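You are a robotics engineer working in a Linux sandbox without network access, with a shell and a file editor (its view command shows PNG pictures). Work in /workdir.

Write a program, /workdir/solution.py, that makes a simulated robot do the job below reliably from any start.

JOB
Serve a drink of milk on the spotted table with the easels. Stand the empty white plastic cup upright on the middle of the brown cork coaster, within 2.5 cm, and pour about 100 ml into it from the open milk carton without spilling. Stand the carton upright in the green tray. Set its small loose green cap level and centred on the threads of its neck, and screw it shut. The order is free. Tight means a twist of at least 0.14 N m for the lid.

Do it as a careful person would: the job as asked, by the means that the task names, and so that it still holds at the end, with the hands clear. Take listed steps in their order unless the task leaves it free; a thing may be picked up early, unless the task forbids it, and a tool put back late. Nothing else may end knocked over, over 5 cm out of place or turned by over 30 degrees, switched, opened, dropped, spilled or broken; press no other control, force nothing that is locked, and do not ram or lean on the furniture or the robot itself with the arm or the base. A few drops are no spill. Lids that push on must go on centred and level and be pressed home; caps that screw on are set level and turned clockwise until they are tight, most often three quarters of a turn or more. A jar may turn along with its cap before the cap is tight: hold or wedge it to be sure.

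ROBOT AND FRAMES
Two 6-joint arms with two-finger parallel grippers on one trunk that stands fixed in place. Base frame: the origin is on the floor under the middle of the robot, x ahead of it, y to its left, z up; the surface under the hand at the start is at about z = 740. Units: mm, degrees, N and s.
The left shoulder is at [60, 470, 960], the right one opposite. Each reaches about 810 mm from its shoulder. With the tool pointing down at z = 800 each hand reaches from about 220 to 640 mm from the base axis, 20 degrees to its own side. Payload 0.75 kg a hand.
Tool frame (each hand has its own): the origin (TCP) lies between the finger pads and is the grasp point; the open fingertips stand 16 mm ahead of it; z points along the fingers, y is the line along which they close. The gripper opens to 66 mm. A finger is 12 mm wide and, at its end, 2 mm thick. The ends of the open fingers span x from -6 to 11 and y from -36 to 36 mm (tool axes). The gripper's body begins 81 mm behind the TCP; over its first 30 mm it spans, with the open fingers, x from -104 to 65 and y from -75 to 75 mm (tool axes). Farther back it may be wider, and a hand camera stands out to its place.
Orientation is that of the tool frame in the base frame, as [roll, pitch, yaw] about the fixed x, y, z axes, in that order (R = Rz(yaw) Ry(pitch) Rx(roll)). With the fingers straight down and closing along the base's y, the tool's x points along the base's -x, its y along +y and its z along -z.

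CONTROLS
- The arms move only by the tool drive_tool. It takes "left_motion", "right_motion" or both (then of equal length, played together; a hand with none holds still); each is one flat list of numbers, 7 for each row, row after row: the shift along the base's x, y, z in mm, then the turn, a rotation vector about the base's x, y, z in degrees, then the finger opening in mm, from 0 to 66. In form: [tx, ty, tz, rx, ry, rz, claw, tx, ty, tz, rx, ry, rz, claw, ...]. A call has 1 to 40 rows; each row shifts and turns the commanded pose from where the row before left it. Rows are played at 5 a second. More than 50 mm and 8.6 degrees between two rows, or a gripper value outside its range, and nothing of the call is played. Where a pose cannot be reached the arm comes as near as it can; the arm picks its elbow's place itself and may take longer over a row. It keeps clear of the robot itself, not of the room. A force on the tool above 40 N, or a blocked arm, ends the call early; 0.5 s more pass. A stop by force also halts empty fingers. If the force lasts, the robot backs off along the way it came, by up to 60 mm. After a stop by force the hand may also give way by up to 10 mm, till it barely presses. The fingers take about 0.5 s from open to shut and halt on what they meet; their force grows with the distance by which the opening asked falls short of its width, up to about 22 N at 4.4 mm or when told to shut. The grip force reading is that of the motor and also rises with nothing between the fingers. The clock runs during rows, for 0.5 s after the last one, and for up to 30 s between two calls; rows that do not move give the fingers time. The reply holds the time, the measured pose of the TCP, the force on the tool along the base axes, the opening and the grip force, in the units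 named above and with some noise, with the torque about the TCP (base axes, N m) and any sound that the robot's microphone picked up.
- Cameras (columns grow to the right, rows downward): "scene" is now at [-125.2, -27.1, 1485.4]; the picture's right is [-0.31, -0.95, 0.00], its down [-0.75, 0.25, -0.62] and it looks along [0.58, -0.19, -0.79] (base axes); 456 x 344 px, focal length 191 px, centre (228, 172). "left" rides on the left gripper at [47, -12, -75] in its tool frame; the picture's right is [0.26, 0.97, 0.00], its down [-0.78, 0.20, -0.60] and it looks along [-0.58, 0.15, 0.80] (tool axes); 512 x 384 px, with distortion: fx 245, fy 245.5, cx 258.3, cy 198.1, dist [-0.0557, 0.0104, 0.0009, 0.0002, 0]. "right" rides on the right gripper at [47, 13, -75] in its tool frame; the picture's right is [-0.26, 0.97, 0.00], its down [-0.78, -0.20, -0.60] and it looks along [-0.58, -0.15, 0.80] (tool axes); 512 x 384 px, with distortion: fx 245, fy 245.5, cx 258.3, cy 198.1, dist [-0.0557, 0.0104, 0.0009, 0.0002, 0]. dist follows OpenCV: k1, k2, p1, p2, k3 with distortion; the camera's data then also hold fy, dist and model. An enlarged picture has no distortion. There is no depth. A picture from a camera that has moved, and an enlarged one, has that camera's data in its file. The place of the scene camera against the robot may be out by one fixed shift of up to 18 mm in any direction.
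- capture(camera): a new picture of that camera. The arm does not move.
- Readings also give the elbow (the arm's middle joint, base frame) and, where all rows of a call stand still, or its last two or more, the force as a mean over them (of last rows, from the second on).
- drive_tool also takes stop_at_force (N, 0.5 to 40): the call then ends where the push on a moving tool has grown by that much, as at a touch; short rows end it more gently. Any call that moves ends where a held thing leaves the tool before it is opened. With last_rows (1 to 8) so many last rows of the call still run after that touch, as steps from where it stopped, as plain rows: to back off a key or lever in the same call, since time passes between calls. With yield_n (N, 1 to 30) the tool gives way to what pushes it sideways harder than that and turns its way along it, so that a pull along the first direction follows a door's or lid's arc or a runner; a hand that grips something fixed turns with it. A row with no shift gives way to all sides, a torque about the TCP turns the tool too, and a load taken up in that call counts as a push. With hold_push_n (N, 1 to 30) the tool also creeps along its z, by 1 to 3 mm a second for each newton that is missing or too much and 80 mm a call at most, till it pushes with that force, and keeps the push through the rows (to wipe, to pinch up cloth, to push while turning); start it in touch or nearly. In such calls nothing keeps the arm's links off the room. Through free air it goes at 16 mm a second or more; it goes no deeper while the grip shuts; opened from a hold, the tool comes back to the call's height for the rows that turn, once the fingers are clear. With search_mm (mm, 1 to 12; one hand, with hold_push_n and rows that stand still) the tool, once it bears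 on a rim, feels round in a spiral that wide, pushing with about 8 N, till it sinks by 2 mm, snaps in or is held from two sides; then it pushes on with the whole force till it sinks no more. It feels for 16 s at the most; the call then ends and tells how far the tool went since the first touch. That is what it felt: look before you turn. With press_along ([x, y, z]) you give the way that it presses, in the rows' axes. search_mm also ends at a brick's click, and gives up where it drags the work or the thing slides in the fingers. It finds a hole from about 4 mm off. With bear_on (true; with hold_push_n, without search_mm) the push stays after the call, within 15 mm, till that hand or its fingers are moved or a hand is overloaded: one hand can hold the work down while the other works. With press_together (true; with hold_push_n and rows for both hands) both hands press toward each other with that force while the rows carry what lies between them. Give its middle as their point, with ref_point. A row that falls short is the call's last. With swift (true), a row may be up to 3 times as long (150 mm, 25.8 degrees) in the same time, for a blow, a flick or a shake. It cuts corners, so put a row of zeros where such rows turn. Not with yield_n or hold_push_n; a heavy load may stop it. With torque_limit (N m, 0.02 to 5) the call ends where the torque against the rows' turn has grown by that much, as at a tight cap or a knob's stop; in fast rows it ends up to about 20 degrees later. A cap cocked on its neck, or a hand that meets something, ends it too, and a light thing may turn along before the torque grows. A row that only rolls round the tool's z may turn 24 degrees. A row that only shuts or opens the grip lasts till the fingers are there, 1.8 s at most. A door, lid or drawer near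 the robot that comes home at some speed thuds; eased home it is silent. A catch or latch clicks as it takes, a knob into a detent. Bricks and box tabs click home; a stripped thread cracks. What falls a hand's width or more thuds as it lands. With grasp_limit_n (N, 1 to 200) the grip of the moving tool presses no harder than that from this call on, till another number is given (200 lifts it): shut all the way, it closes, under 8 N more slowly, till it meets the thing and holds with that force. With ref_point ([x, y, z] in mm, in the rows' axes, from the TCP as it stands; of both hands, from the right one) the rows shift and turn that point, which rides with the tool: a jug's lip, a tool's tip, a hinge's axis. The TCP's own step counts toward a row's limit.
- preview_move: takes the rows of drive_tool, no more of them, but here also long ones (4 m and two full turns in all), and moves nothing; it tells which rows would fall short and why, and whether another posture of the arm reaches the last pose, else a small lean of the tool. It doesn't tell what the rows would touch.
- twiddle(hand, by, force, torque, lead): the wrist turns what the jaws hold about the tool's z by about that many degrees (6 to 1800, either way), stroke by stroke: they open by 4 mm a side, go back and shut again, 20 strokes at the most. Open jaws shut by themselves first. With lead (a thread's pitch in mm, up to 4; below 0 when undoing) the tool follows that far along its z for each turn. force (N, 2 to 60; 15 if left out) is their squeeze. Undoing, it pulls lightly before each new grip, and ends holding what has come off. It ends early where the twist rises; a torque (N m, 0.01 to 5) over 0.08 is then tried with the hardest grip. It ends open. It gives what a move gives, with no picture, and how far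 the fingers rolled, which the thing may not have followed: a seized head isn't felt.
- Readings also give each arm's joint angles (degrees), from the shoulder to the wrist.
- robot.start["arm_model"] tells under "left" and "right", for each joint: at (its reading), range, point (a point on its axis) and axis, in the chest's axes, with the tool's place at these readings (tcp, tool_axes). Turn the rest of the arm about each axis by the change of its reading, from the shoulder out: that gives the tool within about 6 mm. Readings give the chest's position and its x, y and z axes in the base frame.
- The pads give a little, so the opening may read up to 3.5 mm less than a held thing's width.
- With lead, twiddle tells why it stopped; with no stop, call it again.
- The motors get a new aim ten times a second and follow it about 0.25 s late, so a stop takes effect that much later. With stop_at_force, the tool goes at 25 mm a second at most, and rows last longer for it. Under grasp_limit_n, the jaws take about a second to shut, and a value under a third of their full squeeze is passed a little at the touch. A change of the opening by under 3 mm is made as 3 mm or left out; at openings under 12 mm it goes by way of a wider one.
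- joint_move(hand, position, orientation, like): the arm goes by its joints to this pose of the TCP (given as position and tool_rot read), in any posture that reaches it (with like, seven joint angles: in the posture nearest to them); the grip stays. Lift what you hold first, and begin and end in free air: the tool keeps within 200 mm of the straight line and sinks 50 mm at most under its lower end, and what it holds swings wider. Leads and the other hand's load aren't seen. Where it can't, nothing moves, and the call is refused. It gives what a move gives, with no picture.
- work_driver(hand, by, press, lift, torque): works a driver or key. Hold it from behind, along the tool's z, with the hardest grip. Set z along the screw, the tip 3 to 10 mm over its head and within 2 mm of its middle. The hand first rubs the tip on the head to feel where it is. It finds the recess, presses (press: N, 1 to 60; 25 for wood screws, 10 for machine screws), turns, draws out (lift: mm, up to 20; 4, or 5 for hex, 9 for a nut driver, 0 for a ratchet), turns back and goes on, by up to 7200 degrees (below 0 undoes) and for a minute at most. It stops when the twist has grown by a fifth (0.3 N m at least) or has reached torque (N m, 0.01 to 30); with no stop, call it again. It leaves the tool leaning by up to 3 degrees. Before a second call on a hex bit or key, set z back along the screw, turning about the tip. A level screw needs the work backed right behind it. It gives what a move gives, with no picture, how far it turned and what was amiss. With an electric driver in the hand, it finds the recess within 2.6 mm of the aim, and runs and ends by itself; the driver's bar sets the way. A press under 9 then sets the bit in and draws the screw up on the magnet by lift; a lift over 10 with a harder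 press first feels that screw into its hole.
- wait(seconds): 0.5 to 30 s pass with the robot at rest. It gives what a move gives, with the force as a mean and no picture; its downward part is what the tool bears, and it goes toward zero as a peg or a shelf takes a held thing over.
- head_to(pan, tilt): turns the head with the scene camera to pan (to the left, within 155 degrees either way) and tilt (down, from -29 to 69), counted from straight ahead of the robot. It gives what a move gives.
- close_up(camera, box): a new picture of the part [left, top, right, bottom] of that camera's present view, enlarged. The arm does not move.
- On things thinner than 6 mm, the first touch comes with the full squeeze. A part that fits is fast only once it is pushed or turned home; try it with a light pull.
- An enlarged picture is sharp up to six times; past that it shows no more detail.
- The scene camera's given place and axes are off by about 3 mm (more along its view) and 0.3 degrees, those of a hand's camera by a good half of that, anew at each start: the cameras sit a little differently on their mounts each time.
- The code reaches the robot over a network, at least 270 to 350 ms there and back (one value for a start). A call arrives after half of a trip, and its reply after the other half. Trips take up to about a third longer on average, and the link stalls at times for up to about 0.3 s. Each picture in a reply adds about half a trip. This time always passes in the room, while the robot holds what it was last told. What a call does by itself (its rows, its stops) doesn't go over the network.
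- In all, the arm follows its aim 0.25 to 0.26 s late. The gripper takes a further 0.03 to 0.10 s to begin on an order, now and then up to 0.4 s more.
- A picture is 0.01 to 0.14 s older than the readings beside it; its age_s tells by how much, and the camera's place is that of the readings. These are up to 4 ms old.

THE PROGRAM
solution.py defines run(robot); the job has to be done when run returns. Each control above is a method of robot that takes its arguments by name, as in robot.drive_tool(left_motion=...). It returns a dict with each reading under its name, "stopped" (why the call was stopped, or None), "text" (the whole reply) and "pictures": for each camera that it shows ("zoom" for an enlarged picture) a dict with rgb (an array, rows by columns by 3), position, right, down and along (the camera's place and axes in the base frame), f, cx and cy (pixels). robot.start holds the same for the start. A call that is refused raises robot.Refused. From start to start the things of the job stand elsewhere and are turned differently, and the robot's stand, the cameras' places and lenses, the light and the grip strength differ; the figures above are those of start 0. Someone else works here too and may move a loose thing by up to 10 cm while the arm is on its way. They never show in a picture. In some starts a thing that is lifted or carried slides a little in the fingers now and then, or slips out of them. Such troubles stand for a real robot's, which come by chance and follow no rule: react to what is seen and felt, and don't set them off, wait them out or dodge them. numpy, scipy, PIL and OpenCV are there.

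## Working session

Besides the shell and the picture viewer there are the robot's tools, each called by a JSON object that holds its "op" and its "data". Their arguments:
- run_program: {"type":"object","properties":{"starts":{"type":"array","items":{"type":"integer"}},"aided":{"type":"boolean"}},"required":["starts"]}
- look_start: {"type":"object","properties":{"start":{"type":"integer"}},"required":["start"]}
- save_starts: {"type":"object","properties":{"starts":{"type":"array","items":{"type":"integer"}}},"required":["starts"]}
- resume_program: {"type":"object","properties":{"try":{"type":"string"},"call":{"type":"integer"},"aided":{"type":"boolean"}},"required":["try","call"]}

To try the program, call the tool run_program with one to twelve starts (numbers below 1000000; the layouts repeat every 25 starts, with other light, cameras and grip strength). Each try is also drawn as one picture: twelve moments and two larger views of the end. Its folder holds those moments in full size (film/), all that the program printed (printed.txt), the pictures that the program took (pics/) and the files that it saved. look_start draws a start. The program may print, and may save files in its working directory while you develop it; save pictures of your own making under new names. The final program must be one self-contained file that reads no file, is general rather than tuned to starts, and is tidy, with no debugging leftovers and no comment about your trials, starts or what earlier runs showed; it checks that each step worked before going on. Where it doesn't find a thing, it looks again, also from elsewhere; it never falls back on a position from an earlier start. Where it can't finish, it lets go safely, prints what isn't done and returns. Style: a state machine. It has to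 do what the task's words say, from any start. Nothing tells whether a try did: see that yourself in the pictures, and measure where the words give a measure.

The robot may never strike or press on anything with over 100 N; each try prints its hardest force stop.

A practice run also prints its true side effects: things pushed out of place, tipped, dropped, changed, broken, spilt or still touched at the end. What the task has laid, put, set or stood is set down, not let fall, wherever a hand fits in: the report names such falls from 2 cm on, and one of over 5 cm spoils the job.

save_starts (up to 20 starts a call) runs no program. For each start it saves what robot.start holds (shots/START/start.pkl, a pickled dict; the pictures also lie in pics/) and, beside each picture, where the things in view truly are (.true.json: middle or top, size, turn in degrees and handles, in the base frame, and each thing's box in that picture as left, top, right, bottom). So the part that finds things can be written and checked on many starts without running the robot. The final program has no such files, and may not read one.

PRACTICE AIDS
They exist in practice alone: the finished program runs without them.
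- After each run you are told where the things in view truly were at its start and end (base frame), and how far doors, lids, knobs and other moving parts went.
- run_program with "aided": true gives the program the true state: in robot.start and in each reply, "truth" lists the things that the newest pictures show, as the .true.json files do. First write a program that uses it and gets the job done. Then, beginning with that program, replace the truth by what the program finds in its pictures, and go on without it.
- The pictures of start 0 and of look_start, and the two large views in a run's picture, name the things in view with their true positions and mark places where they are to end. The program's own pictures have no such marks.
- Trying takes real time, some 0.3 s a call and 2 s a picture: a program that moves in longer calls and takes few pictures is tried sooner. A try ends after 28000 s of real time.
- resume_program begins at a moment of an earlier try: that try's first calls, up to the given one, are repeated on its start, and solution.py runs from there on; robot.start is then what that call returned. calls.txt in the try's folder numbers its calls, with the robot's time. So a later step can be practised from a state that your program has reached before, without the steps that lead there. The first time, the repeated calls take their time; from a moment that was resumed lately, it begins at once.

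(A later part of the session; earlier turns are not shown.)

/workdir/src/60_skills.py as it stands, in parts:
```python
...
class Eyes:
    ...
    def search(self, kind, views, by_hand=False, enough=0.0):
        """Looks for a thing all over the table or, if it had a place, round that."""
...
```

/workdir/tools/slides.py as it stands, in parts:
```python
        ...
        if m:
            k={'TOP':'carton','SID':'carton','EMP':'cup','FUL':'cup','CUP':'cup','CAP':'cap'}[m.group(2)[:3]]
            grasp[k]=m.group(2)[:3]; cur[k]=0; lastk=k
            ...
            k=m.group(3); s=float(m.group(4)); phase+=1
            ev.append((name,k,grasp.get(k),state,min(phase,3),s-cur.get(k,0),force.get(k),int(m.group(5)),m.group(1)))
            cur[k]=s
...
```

```bash
cd /workdir && cat src/40_room.py; cat runs/048_start202/printed.txt | tail -20
```

```text
# ---------------------------------------------------------------- the room

AMPLE, GOOD, FAIR, LEAST = 25.0, 14.0, 9.0, 2.0


class Room:
    """What the arms must keep clear of, as boxes with rounded upright edges; from `edge` on there is surely table."""

    def __init__(self):
        self.edge, self.brink = np.inf, None
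        self.boxes = {"table": (Pose((600, 0, TABLE - 200)), (900, 2000, 200), 0)}

    def put_robot(self, front):
        """The robot's own body. Its platform hides the table's near edge from the scene camera, as far as the `brink`."""
        self.boxes["platform"] = (Pose((front - 300, 0, PLATFORM - 200)), (301, 700, 201), 0)
        self.boxes["head"] = (Pose((front - 335, 0, 1480)), (130, 130, 130), 130)
        self.brink = rectangle(40, 700, PLATFORM) + (front - 38, 0, 0)

    def put(self, kind, pose):
        self.edge = min(self.edge, kind.corners(pose)[:, 0].min())
        if kind is TRAY:
            for x, y in ((1, 0), (-1, 0), (0, 1), (0, -1)):
                self.boxes[f"tray {x} {y}"] = (pose @ Pose((98 * x, 78 * y, 12.5)), (2 if x else 100, 2 if y else 80, 12.5), 0)
        else:
            self.boxes[kind.name] = (pose @ Pose((0, 0, kind.half[2])), kind.half, kind.half[0] * kind.round)
        if kind is CARTON:
            self.boxes["neck"] = (pose @ Pose((0, 0, CARTON_TOP)), (12, 12, NECK_TOP - CARTON_TOP), 12)

    def changed(self, kind, pose=None):
        """A copy of the room with one thing elsewhere, or gone."""
        room = copy.copy(self)
        room.boxes = {name: box for name, box in self.boxes.items() if name not in (kind.name, "neck" * (kind is CARTON))}
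        if pose is not None:
            room.put(kind, pose)
        return room

    def put_easel(self, number, front, low, high):
        """A ledge with the frame behind it, a board that leans back from it, and a picture on the board."""
        middle, half = (low + high) / 2, (high - low) / 2
        board = Pose((front + 13, middle, TABLE + 25), about_y(34))
        self.boxes[f"frame {number}"] = (Pose((front + 170, middle, TABLE + 25)), (168, half, 28), 0)
        self.boxes[f"board {number}"] = (board @ Pose((25, 0, 190)), (25, half, 190), 0)
        self.boxes[f"picture {number}"] = (board @ Pose((0, np.sign(middle) * 85, 225)), (19, half, 225), 0)

    def distances(self, balls, names):
        """How far each ball is from each of the named boxes."""
        poses, halves, rounds = zip(*(self.boxes[name] for name in names))
        rounds = np.array(rounds, float)[:, None]
        local = np.einsum("bnj,bji->bni", balls[:, :3] - np.array([pose.p for pose in poses])[:, None],
                          np.array([pose.R for pose in poses]))
        out = np.abs(local) - np.array(halves, float)[:, None]
        flat = out[..., :2] + rounds[..., None]
        out = np.stack([length(np.maximum(flat, 0)) + np.minimum(flat.max(-1), 0) - rounds, out[..., 2]], -1)
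        return length(np.maximum(out, 0)) + np.minimum(out.max(-1), 0) - balls[:, 3]

    def vacant(self, points):
        """Which points on the table have no furniture on them."""
        balls = np.c_[points.reshape(-1, 3)[:, :2], np.tile((TABLE + 5, 0), (points.size // 3, 1))]
        return (self.distances(balls, list(self.boxes)).min(0) > 0).reshape(points.shape[:-1])

    def floor_gap(self, points):
        """How far points just above the table are from all that stands on it, and from its edge."""
        names = [name for name in self.boxes if name != "table"]
        return min(self.distances(np.c_[points, np.zeros(len(points))], names).min(), points[:, 0].min() - self.edge + GOOD + 20)

    def gaps(self, arm, path, opening=66.0, load=None, near=(), other=None):
        """Least distance, at each posture of a path, to the boxes and to the `other` arm's balls.

        The fingers and the load may come `near` the named boxes.
        """
        names = list(self.boxes)
        balls = np.array([arm.balls(q, opening) for q in path])
        exempt = np.arange(balls.shape[1]) < 2 * len(arm.FINGER)
        if load is not None:
            carried = np.array([np.c_[arm.tool(q).apply(load), np.zeros(len(load))] for q in path])
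            balls, exempt = np.concatenate([balls, carried], 1), np.r_[exempt, [True] * len(load)]
        gaps = self.distances(balls.reshape(-1, 4), names).reshape(len(names), len(path), -1)
        least = np.where((np.isin(names, near)[:, None] & exempt)[:, None], np.inf, gaps).min((0, 2))
        if other is not None:
            ours = balls[:, :, None]
            least = np.minimum(least, (length(ours[..., :3] - other[:, :3]) - ours[..., 3] - other[:, 3]).min((1, 2)) - 10)
        return least

    def merit(self, arm, path, *args, had=np.inf, **options):
        """How much room a path leaves, to things and to the arm's limits, in mm. Its start needs no more than it `had`."""
        if path is None:
            return -np.inf
        gaps = self.gaps(arm, path, *args, **options)
        return min(gaps[int(gaps[0] > had - 6):].min(), 2 * arm.ease(path), AMPLE)

    def route(self, arm, goal, other, margin=30.0):
        """Postures, joined by straight joint moves, that take an empty hand to the goal posture; or None.

        Two trees grow from the ends towards random postures and each other. Near the ends, less room is asked.
        """
        ends = np.array([arm.q, goal])
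        room_at_ends = self.gaps(arm, ends, arm.claw, other=other) - 2
        tools = np.array([arm.tool(q).p for q in ends])

        def reach(start, end):
            """The part of a straight move that is free."""
            path = np.linspace(start, end, int(np.abs(end - start).max() / 2.5) + 2)
            away = length(np.array([arm.tool(q).p for q in path])[:, None] - tools)
            need = np.minimum(margin, (room_at_ends + 0.12 * away).min(1))
            blocked = np.r_[False, self.gaps(arm, path[1:], arm.claw, other=other) < need[1:], True]
            return path[np.argmax(blocked) - 1], not blocked[:-1].any()

        def grow(tree, target):
            branch = min(tree, key=lambda branch: length((branch[-1] - target) * (3, 3, 2, 1, 1, 0.5)))
            end, arrived = reach(branch[-1], target)
            tree.append(branch + [end])
            return arrived

        random = np.random.default_rng(0)
        low = np.maximum(ends.min(0) - (20, 40, 40, 20, 20, 20), arm.chain.low + arm.MARGIN)
        high = np.minimum(ends.max(0) + (20, 5, 10, 20, 20, 20), arm.chain.high - 5)
        trees = [[[q]] for q in ends]
        for attempt in range(500):
            ours, theirs = trees[attempt % 2], trees[1 - attempt % 2]
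            if attempt:
                grow(ours, ours[0][0] + random.uniform(0.2, 1) * (random.uniform(low, high) - ours[0][0]))
            if grow(theirs, ours[-1][-1]):
                break
        else:
            return None
        stops, route = trees[0][-1] + trees[1][-1][-2::-1], [ends[0]]
        while len(stops) > 1:
            stops = stops[next((i for i in range(len(stops) - 1, 1, -1) if reach(stops[0], stops[i])[1]), 1):]
            route.append(stops[0])
        for part, joints, i in product((1, 0.5, 0.5, 0.3), ([2], [1], [0], [3, 4, 5]), range(1, len(route) - 1)):
            tighter = route[i].copy()
            tighter[joints] += part * ((route[i - 1] + route[i + 1]) / 2 - route[i])[joints]
            if reach(route[i - 1], tighter)[1] and reach(tighter, route[i + 1])[1]:
                route[i] = tighter
        return route[1:]


def surface(kind):
    """Points that stand for a carried thing."""
    half_x, half_y, half_z = kind.half
    if kind.round:
        return np.r_[circle(half_x, 2 * half_z, 12), circle(0.7 * half_x, 0, 8)]
    ring = np.r_[rectangle(half_x, half_y), rectangle(half_x / 3, half_y), [[half_x, 0, 0], [-half_x, 0, 0]]]
    return np.concatenate([ring + z * UP for z in np.linspace(0, 2 * half_z, 8)])
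set_carton: the carton did not come up with the hand
set_carton: the carton did not come up with the hand
survey: the carton can't be found
survey: the carton can't be found
survey: the carton can't be found
survey: the carton can't be found
survey: the carton can't be found
Not done: the cup holds only 0 ml; the carton is not in the tray; the cap is not screwed on
calls 264 t 572.4 cpu 102
```

```bash
cd /workdir && sed -i "s/'CUP':'cup'/'CUP':'cup','RIM':'cup'/" tools/slides.py && python3 tools/slides.py 36
```

```text
('cap', 'CAP', 'recover', 1) 7 
('cap', 'CAP', 'recover', 2) 7 
('cap', 'CAP', 'seat_cap', 1) 63 
('cap', 'CAP', 'seat_cap', 2) 61 11(048/218,F17)
('cap', 'CAP', 'stand_carton', 1) 54 
('cap', 'CAP', 'stand_carton', 2) 54 
('cap', 'CAP', 'take_cap', 1) 2 
('cap', 'CAP', 'take_cap', 2) 2 
('cap', 'CAP', 'wind_up', 1) 2 
('cap', 'CAP', 'wind_up', 2) 2 
('carton', 'SID', 'pour', 1) 68 38(044/4,F33) 29(036/4,F33) 20(044/24,F33) 15(043/24,F33) 11(047/137,F22) 11(047/161,F22) 11(045/131,F33) 10(048/224,F33) 10(047/136,F25) 10(045/134,F28) 10(048/203,F28) 10(039/20,F25) 10(045/142,F33) 10(041/13,F23) 10(045/135,F26) 9(047/126,F33) 9(041/21,F33) 9(045/136,F25) 9(043/14,F25) 9(045/135,F26) 9(048/208,F33) 9(043/24,F33)
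('carton', 'SID', 'pour', 2) 64 52(048/202,F33) 13(044/1,F28) 7(045/135,F26) 6(045/135,F26) 6(045/135,F27)
('carton', 'SID', 'set_carton', 1) 13 12(047/140,F20)
('carton', 'SID', 'set_carton', 2) 13 
('carton', 'SID', 'stand_carton', 1) 59 11(045/137,F22) 10(045/141,F32) 9(041/18,F28) 8(044/0,F22) 6(041/17,F33)
('carton', 'SID', 'stand_carton', 2) 58 16(048/207,F33) 13(045/136,F25) 12(036/4,F33) 7(048/200,F31)
('carton', 'TOP', 'set_carton', 1) 54 32(048/202,F33) 30(045/134,F28) 24(048/202,F33) 8(048/202,F33)
('carton', 'TOP', 'set_carton', 2) 51 Traceback (most recent call last):
  File "/workdir/tools/slides.py", line 26, in <module>
    print(k,len(v),' '.join(f'{e[5]:.0f}({e[0][:3]}/{e[0][9:]},F{e[6]:.0f})' for e in big[:22]))
                   ~~~~~~~~^^^^^^^^^^^^^^^^^^^^^^^^^^^^^^^^^^^^^^^^^^^^^^^^^^^^^^^^^^^^^^^^^^^^
  File "/workdir/tools/slides.py", line 26, in <genexpr>
    print(k,len(v),' '.join(f'{e[5]:.0f}({e[0][:3]}/{e[0][9:]},F{e[6]:.0f})' for e in big[:22]))
                                                                ^^^^^^^^^^
TypeError: unsupported format string passed to NoneType.__format__
```

```bash
cd /workdir && sed -i "s/force.get(k),/force.get(k,0),/" tools/slides.py && python3 tools/slides.py 30 | grep -v "^('cap'"; for s in 044_start4 036_start4 044_start24 043_start24 045_start134 048_start202; do echo $s; grep -E "grip . \(0|LOAD carton|pick |TROUBLE" runs/$s/debug.txt | awk '{$1=$1};1' | cut -c1-110 | grep -v "tilt [6-9][0-9]\|tilt 1[0-9][0-9]" | head -24; done
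```

```text
('carton', 'SID', 'pour', 1) 73 38(044/4,F33) 29(036/4,F33) 20(044/24,F33) 15(043/24,F33) 11(047/137,F22) 11(047/161,F22) 11(045/131,F33) 10(048/224,F33) 10(047/136,F25) 10(045/134,F28) 10(048/203,F28) 10(039/20,F25) 10(045/142,F33) 10(041/13,F23) 10(045/135,F26) 9(047/126,F33) 9(041/21,F33) 9(045/136,F25) 9(043/14,F25) 9(045/135,F26) 9(048/208,F33) 9(043/24,F33)
('carton', 'SID', 'pour', 2) 69 52(048/202,F33) 13(044/1,F28) 7(045/135,F26) 6(045/135,F26) 6(045/135,F27)
('carton', 'SID', 'set_carton', 1) 15 12(047/140,F20) 11(033/10,F33) 7(033/15,F33)
('carton', 'SID', 'set_carton', 2) 15 
('carton', 'SID', 'stand_carton', 1) 63 11(045/137,F22) 10(045/141,F32) 9(041/18,F28) 8(044/0,F22) 6(041/17,F33)
('carton', 'SID', 'stand_carton', 2) 62 16(048/207,F33) 13(045/136,F25) 12(036/4,F33) 7(048/200,F31)
('carton', 'TOP', 'set_carton', 1) 59 32(048/202,F33) 30(045/134,F28) 24(048/202,F33) 8(048/202,F33)
('carton', 'TOP', 'set_carton', 2) 56 6(033/10,F33)
('carton', None, 'pour', 1) 3 9(046/136,F0) 7(035/10,F0)
('carton', None, 'pour', 2) 3 
('carton', None, 'set_carton', 1) 1 
('carton', None, 'set_carton', 2) 1 
('carton', None, 'stand_carton', 1) 1 
('carton', None, 'stand_carton', 2) 1 
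('cup', 'EMP', 'set_cup', 1) 24 
('cup', 'EMP', 'set_cup', 2) 24 
('cup', 'RIM', 'set_cup', 1) 58 11(039/13,F17)
('cup', 'RIM', 'set_cup', 2) 57 
('cup', 'RIM', 'wind_up', 1) 1 
('cup', 'RIM', 'wind_up', 2) 1 
044_start4
[11 8] pick left TOP_GRASPS[4] yaw -115 merit 20 [44. 35.7 73.9 37.4 63. 94.1]
[24 60] grip l (0, 200) 59.9 32.9 moved [ 0.5 -0.4 0. ]
[27 64] LOAD carton slide -0.1 tilt 0 [376.9 21. 861.7] ([386.0, 18.0, 861.0], 65.0, 0)
[29 69] LOAD carton slide -0.1 tilt 0 [306.4 45.6 864.7] ([316.0, 42.0, 863.0], 75.0, 0)
[42 89] pick right RIM_GRASPS[4] yaw -77 merit 25 [ 42.4 51.1 58. -12.6 70.6 -55.9]
[51 113] grip r (0, 14) 2.6 14.1 moved [0.5 1.1 1. ]
[70 144] pick right SIDE_GRASPS[0] yaw 75 merit 22 [ 55.6 45.6 109.7 -22.4 -62. 9.2]
[84 181] grip r (0, 200) 60.2 33.2 moved [-0.2 -0. 0. ]
[88 187] LOAD carton slide 38.3 SLID tilt 1 [303.2 39.8 847.2] ([315.0, 36.0, 843.0], 76.0, 0)
[93 199] !! TROUBLE the carton did not come up with the hand
[103 213] pick right SIDE_GRASPS[0] yaw 76 merit 24 [ 55.5 46.4 107.4 -23.3 -60.6 10.1]
[116 247] grip r (0, 200) 60.2 32.8 moved [ 0.2 -0.3 -0.2]
[120 254] LOAD carton slide 1.4 tilt 1 [303.5 48.1 911. ] ([315.0, 45.0, 906.0], 76.0, 0)
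[211 368] pick left CAP_GRASPS[0] yaw 80 merit 25 [ 28.2 22.1 127.3 -0. 30.5 108.2]
[221 389] grip l (0, 19) 26.2 19.4 moved [-0.2 -0.7 0.2]
[232 411] LOAD carton slide 10.4 SLID tilt 2 [349. 180.1 888.9] ([359.0, 178.0, 886.0], 75.0, 2)
[270 483] grip l (0, 19) 26.4 19.2 moved [-0.4 0.7 0.1]
036_start4
[67 155] pick right SIDE_GRASPS[0] yaw 75 merit 21 [ 54.9 45.3 110.4 -23.3 -62.4 9.4]
[80 196] grip r (0, 200) 60.2 33.0 moved [ 0. -0. 0.2]
[84 203] LOAD carton slide 29.1 SLID tilt 0 [302.2 45.9 919.8] ([315.0, 33.0, 912.0], 74.0, 0)
[89 218] !! TROUBLE the carton did not come up with the hand
[104 237] pick right SIDE_GRASPS[0] yaw 76 merit 12 [ 53.3 45.5 109.7 -25.8 -62.4 10.5]
[122 284] grip r (0, 200) 60.1 32.7 moved [ 0. -0.3 0.2]
[126 291] LOAD carton slide 5.0 tilt 0 [315. 37.8 944.7] ([324.0, 34.0, 944.0], 76.0, 0)
[208 425] LOAD carton slide 22.6 SLID tilt 2 [350.1 174.3 941.6] ([357.0, 174.0, 943.0], 75.0, 4)
[229 458] pick left TOP_GRASPS[0] yaw -104 merit 25 [ 36.7 11.4 107.2 20.1 55.9 102.4]
[240 514] grip l (0, 200) 60.1 32.7 moved [ 0.1 -0.1 0.1]
[242 518] LOAD carton slide -1.0 tilt 1 [349.8 188.2 883.3] ([358.0, 185.0, 882.0], 76.0, 1)
[244 522] LOAD carton slide -0.6 tilt 0 [306.2 45.4 883.8] ([314.0, 43.0, 882.0], 75.0, 0)
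[257 543] pick right SIDE_GRASPS[0] yaw 76 merit 24 [ 55.9 45.6 109.4 -22.7 -61.7 9.4]
[271 579] grip r (0, 200) 60.1 32.5 moved [ 0.2 -0.1 0.1]
[276 586] LOAD carton slide 5.9 tilt 1 [303.6 47.7 879. ] ([313.0, 44.0, 878.0], 76.0, 0)
[279 591] LOAD carton slide 5.9 tilt 1 [347.1 173.5 894.2] ([356.0, 171.0, 892.0], 74.0, 1)
[285 600] pick left CAP_GRASPS[0] yaw 80 merit 25 [ 28.1 22.2 127.3 -0. 30.5 108. ]
[302 634] grip l (0, 19) 26.3 16.3 moved [ 0.9 -0.5 0. ]
[328 691] grip l (0, 19) 26.4 19.0 moved [-0.2 -0.1 0.5]
044_start24
[11 7] pick right TOP_GRASPS[5] yaw 107 merit 20 [ 40. 19.9 100.8 41.8 52.5 -91.5]
[26 58] grip r (0, 200) 60.2 32.7 moved [-0.1 -0. -0. ]
[29 63] LOAD carton slide -1.7 tilt 0 [338.3 -90.2 884. ] ([349.0, -97.0, 884.0], -72.0, 1)
[31 69] LOAD carton slide 3.7 tilt 7 [301.4 93.4 883.5] ([309.0, 73.0, 890.0], -105.0, 0)
[45 94] pick right RIM_GRASPS[2] yaw -58 merit 25 [ 39.9 46.6 71.6 -27.9 74.5 -72.8]
[55 122] grip r (0, 14) 7.2 18.0 moved [0.6 0.9 1.9]
[76 153] pick right SIDE_GRASPS[1] yaw 75 merit 21 [ 60.7 39.8 108.3 -19.9 -42.4 10.8]
[91 194] grip r (0, 200) 60.3 33.2 moved [ 0.2 -0.1 0.2]
[95 203] LOAD carton slide 19.6 SLID tilt 4 [296.4 77.8 932.5] ([306.0, 67.0, 938.0], -105.0, 1)
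[101 220] !! TROUBLE the carton did not come up with the hand
[113 240] pick right SIDE_GRASPS[1] yaw 75 merit 21 [ 60.7 40.8 105.9 -20.6 -41. 11.7]
[131 284] grip r (0, 200) 60.3 32.9 moved [ 1.1 -0.4 0.5]
[135 291] LOAD carton slide 6.8 tilt 3 [304.8 75.2 938.2] ([313.0, 74.0, 940.0], -106.0, 0)
[227 410] pick left CAP_GRASPS[0] yaw -160 merit 9 [ 52.2 21.3 128.9 -0. 29.8 -107.4]
[237 436] grip l (0, 19) 26.3 19.6 moved [ 0.1 0.5 -0.3]
[249 474] LOAD carton slide -0.2 tilt 1 [256. 83.7 950.2] ([267.0, 77.0, 948.0], -105.0, 1)
[252 474] !! TROUBLE the tray has been moved
[269 497] LOAD carton slide -0.2 tilt 1 [258. 84.4 951. ] ([269.0, 77.0, 949.0], -105.0, 1)
[272 504] LOAD carton slide -0.2 tilt 0 [293.3 93.6 912.5] ([304.0, 87.0, 910.0], -121.0, 0)
[347 634] grip l (0, 19) 26.3 19.3 moved [-0.3 0.4 -0.3]
043_start24
[11 8] pick right TOP_GRASPS[5] yaw 107 merit 20 [ 40. 19.9 100.8 41.8 52.6 -91.5]
[26 58] grip r (0, 200) 60.1 32.9 moved [-0.4 0.4 0.3]
[29 63] LOAD carton slide -1.1 tilt 1 [337.5 -92.1 882.1] ([348.0, -98.0, 883.0], -73.0, 1)
[31 69] LOAD carton slide -1.1 tilt 0 [289.7 81.5 891. ] ([302.0, 75.0, 890.0], -105.0, 0)
[45 95] pick right RIM_GRASPS[2] yaw -60 merit 25 [ 39.8 47.2 70.3 -27.5 75.5 -72.2]
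[55 123] grip r (0, 14) 8.0 18.8 moved [0.4 1. 0.7]
[76 155] pick right RIM_GRASPS[4] yaw -97 merit 25 [ 54.2 21.9 112.8 -13.4 51.8 -19.5]
[86 182] grip r (0, 14) 5.0 13.6 moved [-1.1 1.3 0.4]
[104 209] pick right SIDE_GRASPS[1] yaw 75 merit 21 [ 61.6 40.2 106.9 -19.5 -41.4 10.9]
[119 247] grip r (0, 200) 60.3 32.8 moved [0.2 0. 0.1]
[123 254] LOAD carton slide 15.4 SLID tilt 5 [296.5 85.5 933.7] ([305.0, 74.0, 940.0], -105.0, 1)
[129 272] !! TROUBLE the carton did not come up with the hand
[141 292] pick right SIDE_GRASPS[1] yaw 75 merit 21 [ 61.5 41.4 104.2 -19.9 -40. 11.6]
[159 335] grip r (0, 200) 60.3 32.8 moved [ 0.2 -0.1 0.1]
[163 343] LOAD carton slide 8.6 SLID tilt 3 [304. 86.2 938.8] ([311.0, 84.0, 942.0], -105.0, 1)
[255 463] pick left CAP_GRASPS[0] yaw -139 merit 10 [ 52.2 21.3 128.9 -0. 29.8 -87.1]
[266 493] grip l (0, 19) 26.4 19.4 moved [-0.4 -0.5 0.2]
[278 529] LOAD carton slide 1.3 tilt 1 [325.8 98.1 947.9] ([336.0, 91.0, 946.0], -135.0, 1)
[285 546] !! TROUBLE the carton does not stand as it should
[299 563] pick right SIDE_GRASPS[1] yaw 43 merit 16 [ 73.2 45.3 93.9 -132.4 40.3 149.7]
[318 614] grip r (0, 200) 61.4 33.3 moved [-0.1 -0.3 -0.7]
[324 621] !! TROUBLE cap and neck are not both to be seen
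[338 636] !! TROUBLE cap and neck are not both to be seen
[352 651] !! TROUBLE cap and neck are not both to be seen
045_start134
[11 7] pick right TOP_GRASPS[1] yaw 57 merit 25 [54.7 23.8 89. 0.8 49.2 -2.5]
[26 69] grip r (0, 200) 60.3 27.9 moved [-0. 0. 0.]
[33 80] LOAD carton slide 29.8 SLID tilt 0 [353.8 -48.5 841.1] ([355.0, -45.0, 842.0], -124.0, 0)
[38 91] !! TROUBLE the carton did not come up with the hand
[46 100] pick right TOP_GRASPS[1] yaw 56 merit 25 [54.8 23.1 90.3 0.7 48.6 -2. ]
[60 148] grip r (0, 200) 60.3 27.9 moved [-0.1 0.1 0.3]
[63 153] LOAD carton slide 0.1 tilt 0 [351.6 -54.3 861.3] ([352.0, -51.0, 862.0], -124.0, 0)
[65 157] LOAD carton slide 5.7 tilt 1 [325.3 -76.3 857.7] ([326.0, -73.0, 858.0], -105.0, 1)
[79 180] pick right RIM_GRASPS[0] yaw 83 merit 23 [ 31.2 53.6 53.9 4.4 61.3 126. ]
[89 205] grip r (0, 14) 3.2 14.6 moved [-0.1 -0.4 -0.1]
[107 232] pick right SIDE_GRASPS[0] yaw 76 merit 25 [ 43.8 40.6 129.8 -32.6 -76.9 5.2]
[127 275] grip r (0, 200) 60.3 27.8 moved [ 0.2 -0.1 0.2]
[131 280] LOAD carton slide 10.2 SLID tilt 3 [320.5 -82. 851.6] ([324.0, -72.0, 850.0], -103.0, 1)
[234 400] pick left CAP_GRASPS[0] yaw 80 merit 25 [ 29.6 30.5 109.7 -0. 39.8 109.2]
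[253 435] grip l (0, 19) 26.4 16.1 moved [-0.3 0.3 0. ]
[265 463] LOAD carton slide 4.6 tilt 1 [407.1 126.3 950.6] ([411.0, 131.0, 947.0], -105.0, 1)
[297 523] grip l (0, 19) 26.4 15.6 moved [ 0.2 -0.2 1.5]
048_start202
[13 7] pick right TOP_GRASPS[5] yaw -14 merit 20 [ 70.7 29. 85.5 -38.3 67.2 100.7]
[28 58] grip r (0, 200) 60.0 33.1 moved [ 0.1 -0.1 -0. ]
[33 64] LOAD carton slide 23.9 SLID tilt 1 [327.8 -55.6 860.1] None
[38 77] !! TROUBLE the carton did not come up with the hand
[46 86] pick right TOP_GRASPS[5] yaw -14 merit 20 [ 70.9 28.9 85.5 -38.2 67.4 100.7]
[63 131] grip r (0, 200) 60.0 32.9 moved [ 0.1 -0.1 0.2]
[68 138] LOAD carton slide 31.8 SLID tilt 1 [324.1 -55.7 854.7] None
[73 150] !! TROUBLE the carton did not come up with the hand
[81 158] pick right TOP_GRASPS[5] yaw -14 merit 20 [ 71. 28.7 85.9 -38.3 67.4 101.1]
[97 204] grip r (0, 200) 60.0 33.0 moved [0.6 0.1 0.7]
[102 211] LOAD carton slide 7.8 tilt 1 [325.2 -54.8 876. ] None
[104 218] LOAD carton slide 8.0 tilt 0 [313.6 71.6 889.6] None
[118 243] pick right EMPTY_CUP_GRASPS[4] yaw -58 merit 25 [ 46.8 27.2 103.7 -15.7 46.6 -63.8]
[127 266] grip r (0, 14) 4.5 13.6 moved [0.4 2.1 0.6]
[145 296] pick right SIDE_GRASPS[1] yaw 74 merit 21 [ 60.1 40.1 106.6 -20.6 -41.1 11.6]
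[162 335] grip r (0, 200) 60.3 33.2 moved [0.1 0. 0.1]
[167 342] LOAD carton slide 5.4 tilt 0 [313.3 67.1 907.2] None
[176 360] LOAD carton slide 57.9 SLID tilt 1 [316.4 71.8 917.4] None
[202 423] !! TROUBLE the carton can't be found
[217 460] !! TROUBLE the carton can't be found
[232 496] !! TROUBLE the carton can't be found
[247 533] !! TROUBLE the carton can't be found
[262 570] !! TROUBLE the carton can't be found
```

```bash
cd /workdir && cat exp/dev.py | sed -n 1,200p; grep -n "LEVEL\|level\|tilt_to\|TILT" runs/048_start218/debug.txt | tail -22 | cut -c1-200
```

```text
import pickle as _pickle, time as _time, traceback as _tb, io as _io, base64 as _b64, zlib as _z, sys as _sys
np.set_printoptions(precision=1,suppress=True,linewidth=220)
NAMES=dict(carton='long life milk carton',cup='plastic cup',coaster='cork coaster back',tray='finished work tray',cap='lid')
_dbg=None; _R=None; RESUME=None
def D(*a):
    if _dbg: print(f'[{_R.n} {_R.last["t"]:.0f}]',*a,file=_dbg,flush=True)
class Logged:
    def __init__(s,robot):
        s._r=robot; s.start=robot.start; s.Refused=robot.Refused; s.log=[('start',robot.start)]; s.last=robot.start; s.n=0; s.tag=''; s.truth={}
        s._truth(robot.start)
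    def _truth(s,r):
        for t in r.get('truth',[]):
            o=s.truth.get(t['name']); s.truth[t['name']]=t
            if o and t.get('centre') and t['name'] in NAMES.values() and length(np.array(o['centre'])-t['centre'])>4:
                held=[NAMES[a.load.grasp.kind.name] for a in s.job.arms if a.load] if hasattr(s,'job') else []
                if t['name'] not in held: D('   TRUTH MOVED',t['name'],o['centre'],'->',t['centre'],t['yaw'],t.get('tilt'))
    def __getattr__(s,name):
        if name=='job': raise AttributeError
        def call(**k):
            r=getattr(s._r,name)(**k); s.n+=1; s._truth(r)
            if 'left_position' in r: s.last=r
            s.log.append((name,s.tag,k,r,None if 'left_position' in r else {a:b for a,b in s.last.items() if a!='pictures'}))
            if r.get('stopped'): D('   STOP',r['stopped'])
            if 'out of reach' in r.get('text','') and name!='preview_move': D('   TROUBLE-SHORT',[l for l in r['text'].splitlines() if 'out of reach' in l][0][55:])
            for key in r:
                if 'sound' in key or 'heard' in key: D('   SOUND',key,r[key])
            return r
        return call
    def save(s): _pickle.dump(s.log,open('log.pkl','wb'))
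def _globals():
    G={id(v):k for k,v in globals().items() if isinstance(v,(type,Shape))}
    for k in ('TOP_GRASPS','SIDE_GRASPS','EMPTY_CUP_GRASPS','FULL_CUP_GRASPS','CAP_GRASPS'):
        for i,g in enumerate(globals()[k]): G[id(g)]=f'{k}[{i}]'
    return G
def checkpoint(robot,name,obj):
    G=_globals()
    class P(_pickle.Pickler):
        def persistent_id(s,o): return 'ROBOT' if o is robot else G.get(id(o))
    P(open(f'cp_{robot.n}_{name}.pkl','wb')).dump((robot.n,name,obj))
def restore(robot):
    class U(_pickle.Unpickler):
        def persistent_load(s,k): return robot if k=='ROBOT' else eval(k)
    robot.n,name,obj=U(_io.BytesIO(_z.decompress(_b64.b64decode(RESUME)))).load(); return name,obj
def tr(kind):
    t=_R.truth.get(NAMES[kind.name]); return t and (t['centre'],t['yaw'],t.get('tilt'))
def _patch():
    import functools
    def wrap_(cls,name,after=None,before=None):
        f=getattr(cls,name)
        @functools.wraps(f)
        def g(*a,**k):
            b=before and before(*a,**k); r=f(*a,**k)
            if after: after(r,b,*a,**k)
            return r
        setattr(cls,name,g)
    G=_globals()
    def st(name):
        def before(job):
            _R.tag=name; D('==',name,'cpu',round(_time.process_time()))
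            if name not in('begin','choose'): checkpoint(_R,name,job)
        wrap_(Job,name,None,before)
    STATES='begin survey recover stage_carton store_carton set_carton take_cup set_cup take_carton pour stand_carton take_cap seat_cap screw_cap let_go wind_up'.split()
    for n in STATES: st(n)
    def fit(r,b,sh,pose,views,*a,**k):
        c=_sys._getframe(2).f_code.co_name
        if c in('search','__init__','<listcomp>') or c=='aim' and len(a)>1 and len(a[1])==3: return
        if c=='watch_cup': return D(f'  cup sh {r[1]:.2f} d',pose.gap(r[0])[:2],tr(CUP))
        if c=='g': c='held'
        if c=='refit': c=_sys._getframe(3).f_code.co_name
        if c in('check_load','check_carton'):
            c=c[6:10]+_R.tag[:3]
            if _R.tag=='pour' and _sys._getframe(2).f_code.co_name=='refit': return
        _R.log.append(('cmd','fit',G.get(id(sh)),(_R.n,c,pose.p,pose.R,r[0].p,r[0].R,[(v.pose.p,v.pose.R) for v in views],r[1],k.get('hiders',()))))
        kind=sh if isinstance(sh,Kind) else CARTON
        D('  fit',G.get(id(sh)),c,f'sh {r[1]:.2f} d',pose.gap(r[0]),'mid',r[0].apply([0,0,(NECK_TOP if kind is CARTON else 2*kind.half[2])/2]),round(r[0].yaw),round(r[0].tilt),'true',tr(kind))
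    wrap_(Shape,'fit',fit)
    wrap_(Kind,'search',lambda r,b,k,*a,**kw:D('  search',k.name,r and (r[0].p,round(r[1],2))))
    wrap_(Arm,'sight',lambda r,b,arm,*a:D('  sight',arm.side,r,b.gap(arm.pose)),lambda arm,*a:arm.pose)
    wrap_(Arm,'go',lambda r,b,arm,*p,**k:D('  go',arm.side[0],p[-1].p,'gap',arm.pose.gap(p[-1]),'calls',_R.n-b,'open',arm.opening,'F',np.array(_R.last[arm.side+'_ft_force'])),lambda *a,**k:_R.n)
    wrap_(Arm,'grip',lambda r,b,arm,*a:D('  grip',arm.side[0],a,arm.opening,_R.last[arm.side+'_grip_force'],'moved',b.gap(arm.pose)[:3]),lambda arm,*a:arm.pose)
    wrap_(Arm,'roll',lambda r,b,arm,a,**k:D('  roll',round(a),'q5',round(arm.read_q[5]),'twist',round(arm.twist,2),'open',arm.opening,arm.pose.p,tr(CAP),tr(CARTON)))
    wrap_(Arm,'relax',lambda r,b,arm:D('  relax',b.gap(arm.pose)),lambda arm:arm.pose)
    wrap_(Arm,'jump',lambda r,b,arm,q:D('  jump',arm.side[0],b,'->',q),lambda arm,q:arm.q)
    wrap_(Hands,'take',None,lambda j,p:D('  pick',p.arm.side,G.get(id(p.grasp)),'yaw',round(p.pose.yaw),'merit',round(p.merit),p.at))
    wrap_(Hands,'carry',None,lambda j,arm,c:D('  carry merit',round(c.merit),'SLIDE'*len(c.slide),[p.p for p in c.slide+c.poses],'q',arm.q,'burden',round(arm.burden(arm.q),1)))
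    wrap_(Shape,'refit',lambda r,b,sh,pose,*a:_R.tag=='pour' and D(f'  refit {r[1]:.2f}',pose.local(r[0].apply(192*UP))-192*UP))
    wrap_(Arm,'learn',lambda r,b,arm,p:b is not arm.load and D('  LEARN',(arm.load.hold.inverse()@b.hold).apply([0,0,0])*0+b.hold.p-arm.load.hold.p,b.hold.gap(arm.load.hold)[3:]),lambda arm,p:arm.load)
    wrap_(Arm,'align',lambda r,b,arm,s:D('  ALIGN',s))
    wrap_(Hands,'check_hold',lambda r,b,j,arm:D('  LOAD',arm.load.grasp.kind.name,'slide',round(arm.slide,1),'SLID'*bool(arm.slide>0.6*arm.load.grasp.give),'tilt',round(arm.carried.tilt),arm.carried.apply([0,0,(NECK_TOP if arm.load.grasp.kind is CARTON else 2*arm.load.grasp.kind.half[2])/2]),tr(arm.load.grasp.kind)))
    wrap_(Hands,'set_down',lambda r,b,j,arm,g:D('  set',arm.carried.p-g.p,tr(arm.load.grasp.kind)))
    wrap_(Job,'fill',lambda r,b,j,p:print(f'pour h{p.heading} s{p.side} m{p.merit:.0f}'),lambda j,p:D('  pour',p))
    def tilt(r,b,j,p,t,**k):
        c=j.right.carried; _R.log.append(('cmd','pour',_R.last['t'],(c.p,c.R,j.at[CUP].p,r))); D('  TILT',round(t,1),round(c.tilt,1),'ml',round(r,1))
    wrap_(Job,'tilt_to',tilt)
    wrap_(Hands,'aim',lambda r,b,j,arm,g,p:g in SIDE_GRASPS and D('  aimed',p.local(r.p)))
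    wrap_(Job,'measure_cap',lambda r,b,j:D('  MISS',r,'hold',j.left.load.hold.inverse().p))
    wrap_(Room,'put_easel',lambda r,b,room,*a:(D('  easel',np.array(a)),_R.log.append(('cmd','scene',None,(_R.job.scene.pose.p,_R.job.scene.pose.R)))))
    def tinit(self,*a): Exception.__init__(self,*a); D('!! TROUBLE',*a)
    Trouble.__init__=tinit
    wrap_(Job,'recover',None,None)
    def guard(name):
        f=getattr(Job,name)
        @functools.wraps(f)
        def g(*a,**k):
            try: return f(*a,**k)
            except (Trouble,_R.Refused): raise
            except Exception: D('!! TROUBLE BUG',_tb.format_exc()); raise
        setattr(Job,name,g)
    for n in STATES+['choose']: guard(n)
    wrap_(Eyes,'in_sight',lambda r,b,j,k:r<0.95 and D('  in_sight',k.name,round(r,2)))
def main(robot):
    if RESUME:
        name,job=restore(robot); robot.job=job; job.begin,b=getattr(job,name),job.begin; job.work()
    else: robot.job=Job(robot); robot.job.work()
def run(robot):
    global _dbg,_R
    _R=robot=Logged(robot); _dbg=open('debug.txt','w'); _patch()
    try: main(robot)
    finally: robot.save(); print('calls',robot.n,'t',robot.last['t'],'cpu',round(_time.process_time()))
273:[173 295]   TILT 92.8 92.9 ml 0.0
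279:[176 298]   TILT 93.2 93.6 ml 0.0
285:[179 301]   TILT 93.7 93.4 ml 0.0
291:[182 304]   TILT 94.1 94.1 ml 0.0
297:[185 307]   TILT 94.6 94.2 ml 10.6
303:[188 310]   TILT 94.9 95.3 ml 16.6
309:[191 313]   TILT 95.4 95.2 ml 32.5
315:[194 316]   TILT 95.6 95.9 ml 44.6
321:[197 319]   TILT 95.8 95.7 ml 51.0
327:[200 322]   TILT 96.1 96.3 ml 57.6
333:[203 325]   TILT 96.4 96.7 ml 70.3
339:[206 328]   TILT 96.7 96.8 ml 80.0
345:[209 331]   TILT 97.0 97.2 ml 86.3
351:[212 334]   TILT 97.3 97.2 ml 94.0
357:[215 338]   TILT 83.3 83.0 ml 96.7
363:[218 341]   TILT 86.3 85.9 ml 90.1
369:[221 344]   TILT 89.3 89.1 ml 90.1
375:[224 349]   TILT 97.3 97.4 ml 88.9
381:[227 352]   TILT 98.1 98.0 ml 110.2
387:[230 356]   TILT 84.1 84.1 ml 110.2
393:[233 359]   TILT 87.1 86.9 ml 108.8
399:[236 362]   TILT 90.1 90.1 ml 108.8
```

```bash
cd /workdir && cat tools/ed.py tools/b.sh tools/s.py | head -80; python3 - <<'EOF'
import re,glob,numpy as np
for f in sorted(glob.glob('/workdir/runs/0[234]*_start*/debug.txt')):
    for l in open(f):
        m=re.search(r'\[(\d+) .*TRUTH MOVED (.*?) (\[.*?\]) -> (\[.*?\])',l)
        if m:
            a,b=eval(m.group(3)),eval(m.group(4)); d=np.linalg.norm(np.array(a)-b)
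            if d>25 and abs(a[2]-b[2])<3: print(f.split('/')[3],m.group(1),m.group(2),a,b,round(d))
EOF
grep -h "has been moved" runs/04*/printed.txt | sort | uniq -c
```

```text
def sub(p,a,b,n=1):
    p='/workdir/'+p; s=open(p).read(); assert a in s,(p,a); assert n==0 or s.count(a)==n,(p,a,s.count(a)); open(p,'w').write(s.replace(a,b))
G,C,T,A,RM,M,P,S,J,DV=['src/10_geometry.py','src/20_cameras.py','src/25_things.py','src/30_arm.py','src/40_room.py','src/45_milk.py','src/50_plan.py','src/60_skills.py','src/70_job.py','exp/dev.py']
def between(p,a,b,new):
    s=open('/workdir/'+p).read(); i=s.index(a); j=s.index(b,i+1) if b else len(s); open('/workdir/'+p,'w').write(s[:i]+new+s[j:])
#!/bin/bash
cd /workdir; cat src/[0-8]*.py exp/dev.py "$@" > solution.py
python -c "
import runpy; d=runpy.run_path('solution.py'); assert 'run' in d and 'main' in d; print('built')"
import sys,glob,re
for d in sorted(glob.glob(f'/workdir/runs/{sys.argv[1]}*')):
    try: L=open(d+'/debug.txt').read().replace('np.float64','').splitlines()
    except FileNotFoundError: print(d,'no debug'); continue
    print('##',d.split('/')[-1],' '.join(re.sub(r'_GRASPS','',m.group(1)[0]+m.group(2)) for l in L for m in [re.search(r'pick (\w+) (\S+)',l)] if m))
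    sh={}
    for l in L:
        m=re.search(r'fit (\w+) (\w+) sh ([\d.]+)',l)
        if m: sh.setdefault(m.group(1)[:8]+':'+m.group(2)[:8],[]).append(float(m.group(3)))
        if any(k in l for k in('TROUBLE','SOUND','SLID ')): print('  ',l[:150])
    if len(sys.argv)>2: print('   min:',' '.join(f'{k}={min(v):.2f}' for k,v in sh.items()))
    T=[(float(m.group(1)),float(m.group(2))) for l in L for m in [re.search(r'TILT \S+ (\S+) ml (\S+)',l)] if m]
    print('   pour',' '.join(f'{t:.0f}:{v:.0f}' for t,v in T if v>0))
    R=[(int(m.group(1)),m.group(2)) for l in L for m in [re.search(r'roll (\S+) q5 \S+ twist (\S+)',l)] if m]
    M=[m.group(1) for l in L for m in [re.search(r'MISS (\[.*?\] hold \[.*?\])',l)] if m]
    print('   cap',M[-1:] ,len(M),'turned',sum(a for a,_ in R if a>0),' '.join(t for a,t in R[-5:]))
026_start8 82 finished work tray [440.0, 90.0, 752.0] [535.0, -28.0, 752.0] 151
029_start1 154 finished work tray [393.0, 151.0, 752.0] [425.0, 172.0, 752.0] 38
033_start1 145 plastic cup [408.0, -134.0, 786.0] [393.0, -104.0, 786.0] 34
033_start10 194 long life milk carton [310.0, 12.0, 842.0] [334.0, -222.0, 844.0] 235
045_start136 165 plastic cup [406.0, -271.0, 786.0] [398.0, -300.0, 787.0] 30
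      1 set_cup: the coaster has been moved
      1 stand_carton: the tray has been moved
```

```bash
cd /workdir && grep -l "coaster has been moved" runs/04*/printed.txt; f=$(grep -l "coaster has been moved" runs/04*/printed.txt | head -1); d=$(dirname $f); grep -n -B14 -A12 "coaster has been moved" $d/debug.txt | cut -c1-190; grep -n -B12 "TRUTH MOVED finished" runs/026_start8/debug.txt | cut -c1-170 | head -30
```

```text
runs/045_start136/printed.txt
565-[332 585]   search coaster (array([ 530.6, -246.2,  740. ]), np.float64(0.16))
566-[333 585]   fit COASTER confirm sh 0.16 d [-0.7  0.3 -0.   0.  -0.  -0.2] mid [ 529.9 -246.   742. ] 63 0 true ([454.0, -272.0, 742.0], -179.0, 0)
567-[333 585]   carry merit 18  [array([ 352.2, -271.6,  827.8]), array([ 395.1, -262.8,  827.8]), array([ 437.9, -253.9,  827.8])] q [ 39.4  21.1 114.3 -11.9  52.6 -12.1] burden 8.1
568-[334 591]   go r [ 352.2 -271.6  827.8] gap [-0.  -0.9 -2.1 -0.4  0.2 -0. ] calls 1 open 3.0 F [ 0.8 -1.   0.2]
569-[335 591]   fit CUP g sh 0.65 d [ 1.3 -0.7 -2.6 -0.5 -1.5 -0. ] mid [ 378.4 -287.9  802.6] -120 2 true ([369.0, -289.0, 803.0], 98.0, 3)
570-[335 591]   LEARN [ 0.4 -0.4 -3.4] [-1.6 -0.4  0. ]
571-[335 591]   LOAD cup slide 2.3  tilt 2 [ 378.4 -287.9  802.6] ([369.0, -289.0, 803.0], 98.0, 3)
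572-[336 595]   go r [ 437.9 -253.9  831.3] gap [ 0.5  0.1  0.5  0.1 -0.2 -0.2] calls 1 open 3.0 F [ 0.4  0.9 -1.4]
573-[337 595]   fit CUP g sh 0.68 d [ 0.2  0.1 -0.3  0.4  0.1  0. ] mid [ 464.5 -271.1  803.3] -120 2 true ([454.0, -271.0, 804.0], 99.0, 3)
574-[337 595]   LOAD cup slide 2.3  tilt 2 [ 464.2 -270.9  803.6] ([454.0, -271.0, 804.0], 99.0, 3)
575-[337 595]   in_sight coaster 0.78
576-[338 595]   fit COASTER confirm sh 0.45 d [ 0.4 -0.2 -0.   0.   0.  -0.6] mid [ 464.2 -271.7  742. ] 1 0 true ([454.0, -272.0, 742.0], -179.0, 0)
577-[340 595]   search coaster (array([ 472.3, -271.5,  740. ]), np.float64(0.49))
578-[341 595]   fit COASTER confirm sh 0.46 d [-0.1  0.  -0.   0.   0.   0.4] mid [ 472.3 -271.5  742. ] 1 0 true ([454.0, -272.0, 742.0], -179.0, 0)
579:[341 595] !! TROUBLE the coaster has been moved
580-[341 595] == recover cpu 53
581-[343 602] == survey cpu 53
582-[344 602]   fit CARTON confirm sh 0.74 d [-0.   0.1 -0.   0.   0.  -0. ] mid [367.8  64.7 845.7] 75 0 true ([359.0, 62.0, 845.0], -105.0, 0)
583-[344 602]   in_sight tray 0.69
584-[345 602]   fit TRAY confirm sh 0.72 d [-0.  0.  0.  0.  0.  0.] mid [401.1  41.3 752.5] 0 0 true ([390.0, 40.0, 752.0], -90.0, 0)
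585-[345 602]   in_sight coaster 0.73
586-[346 602]   fit COASTER confirm sh 0.45 d [ 0.  0. -0.  0.  0.  0.] mid [ 472.3 -271.5  742. ] 1 0 true ([454.0, -272.0, 742.0], -179.0, 0)
587-[347 602] == set_cup cpu 53
588-[347 602]   in_sight coaster 0.73
589-[348 602]   fit COASTER confirm sh 0.45 d [ 0.1  0.  -0.   0.   0.   0. ] mid [ 472.4 -271.5  742. ] 1 0 true ([454.0, -272.0, 742.0], -179.0, 0)
590-[348 602]   carry merit 18  [array([ 437.7, -253.7,  831.1]), array([ 442.3, -253.8,  831.2]), array([ 447. , -253.9,  831.3])] q [ 34.3  30.1  93.  -11.2  63.8 -19.7] burden 9.9
591-[349 607]   go r [ 437.7 -253.7  831.1] gap [ 0.5  0.3 -0.   0.  -0.1  0. ] calls 1 open 3.0 F [ 1.9  0.8 -2.3]
1-[74 155]    STOP stopped in row 2 (right hand): the force on the tool passed its limit at 40 N (the readings are from after the stop); the commanded pose is now the mea
2-[74 155] !! TROUBLE stopped in row 2 (right hand): the force on the tool passed its limit at 40 N (the readings are from after the stop); the commanded pose is now the 
3-[82 168]    TRUTH MOVED plastic cup [376.0, -198.0, 786.0] -> [374.0, -202.0, 786.0] 121.0 0
4-[82 168]    TRUTH MOVED cork coaster back [376.0, -199.0, 742.0] -> [374.0, -203.0, 742.0] -165.0 0
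5:[82 168]    TRUTH MOVED finished work tray [440.0, 90.0, 752.0] -> [535.0, -28.0, 752.0] -91.0 0
6-[83 171]    TRUTH MOVED plastic cup [374.0, -202.0, 786.0] -> [370.0, -208.0, 786.0] 121.0 1
7-[83 171]    TRUTH MOVED cork coaster back [374.0, -203.0, 742.0] -> [371.0, -209.0, 743.0] -164.0 1
8:[83 171]    TRUTH MOVED finished work tray [535.0, -28.0, 752.0] -> [536.0, -49.0, 752.0] -90.0 0
9-[84 174]    TRUTH MOVED plastic cup [370.0, -208.0, 786.0] -> [368.0, -215.0, 787.0] 121.0 1
10-[84 174]    TRUTH MOVED cork coaster back [371.0, -209.0, 743.0] -> [369.0, -215.0, 743.0] -165.0 1
11:[84 174]    TRUTH MOVED finished work tray [536.0, -49.0, 752.0] -> [522.0, -59.0, 752.0] -92.0 0
12-[85 176]    TRUTH MOVED plastic cup [368.0, -215.0, 787.0] -> [367.0, -220.0, 787.0] 121.0 1
13-[85 176]    TRUTH MOVED cork coaster back [369.0, -215.0, 743.0] -> [367.0, -220.0, 743.0] -165.0 1
14:[85 176]    TRUTH MOVED finished work tray [522.0, -59.0, 752.0] -> [518.0, -65.0, 752.0] -94.0 0
15-[86 178]    TRUTH MOVED plastic cup [367.0, -220.0, 787.0] -> [363.0, -227.0, 787.0] 121.0 1
16-[86 178]    TRUTH MOVED cork coaster back [367.0, -220.0, 743.0] -> [363.0, -227.0, 743.0] -166.0 1
17:[86 178]    TRUTH MOVED finished work tray [518.0, -65.0, 752.0] -> [509.0, -71.0, 752.0] -95.0 0
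18-[87 181]    TRUTH MOVED plastic cup [363.0, -227.0, 787.0] -> [361.0, -233.0, 786.0] 120.0 1
19-[87 181]    TRUTH MOVED cork coaster back [363.0, -227.0, 743.0] -> [360.0, -233.0, 743.0] -166.0 1
20:[87 181]    TRUTH MOVED finished work tray [509.0, -71.0, 752.0] -> [505.0, -74.0, 752.0] -96.0 0
```

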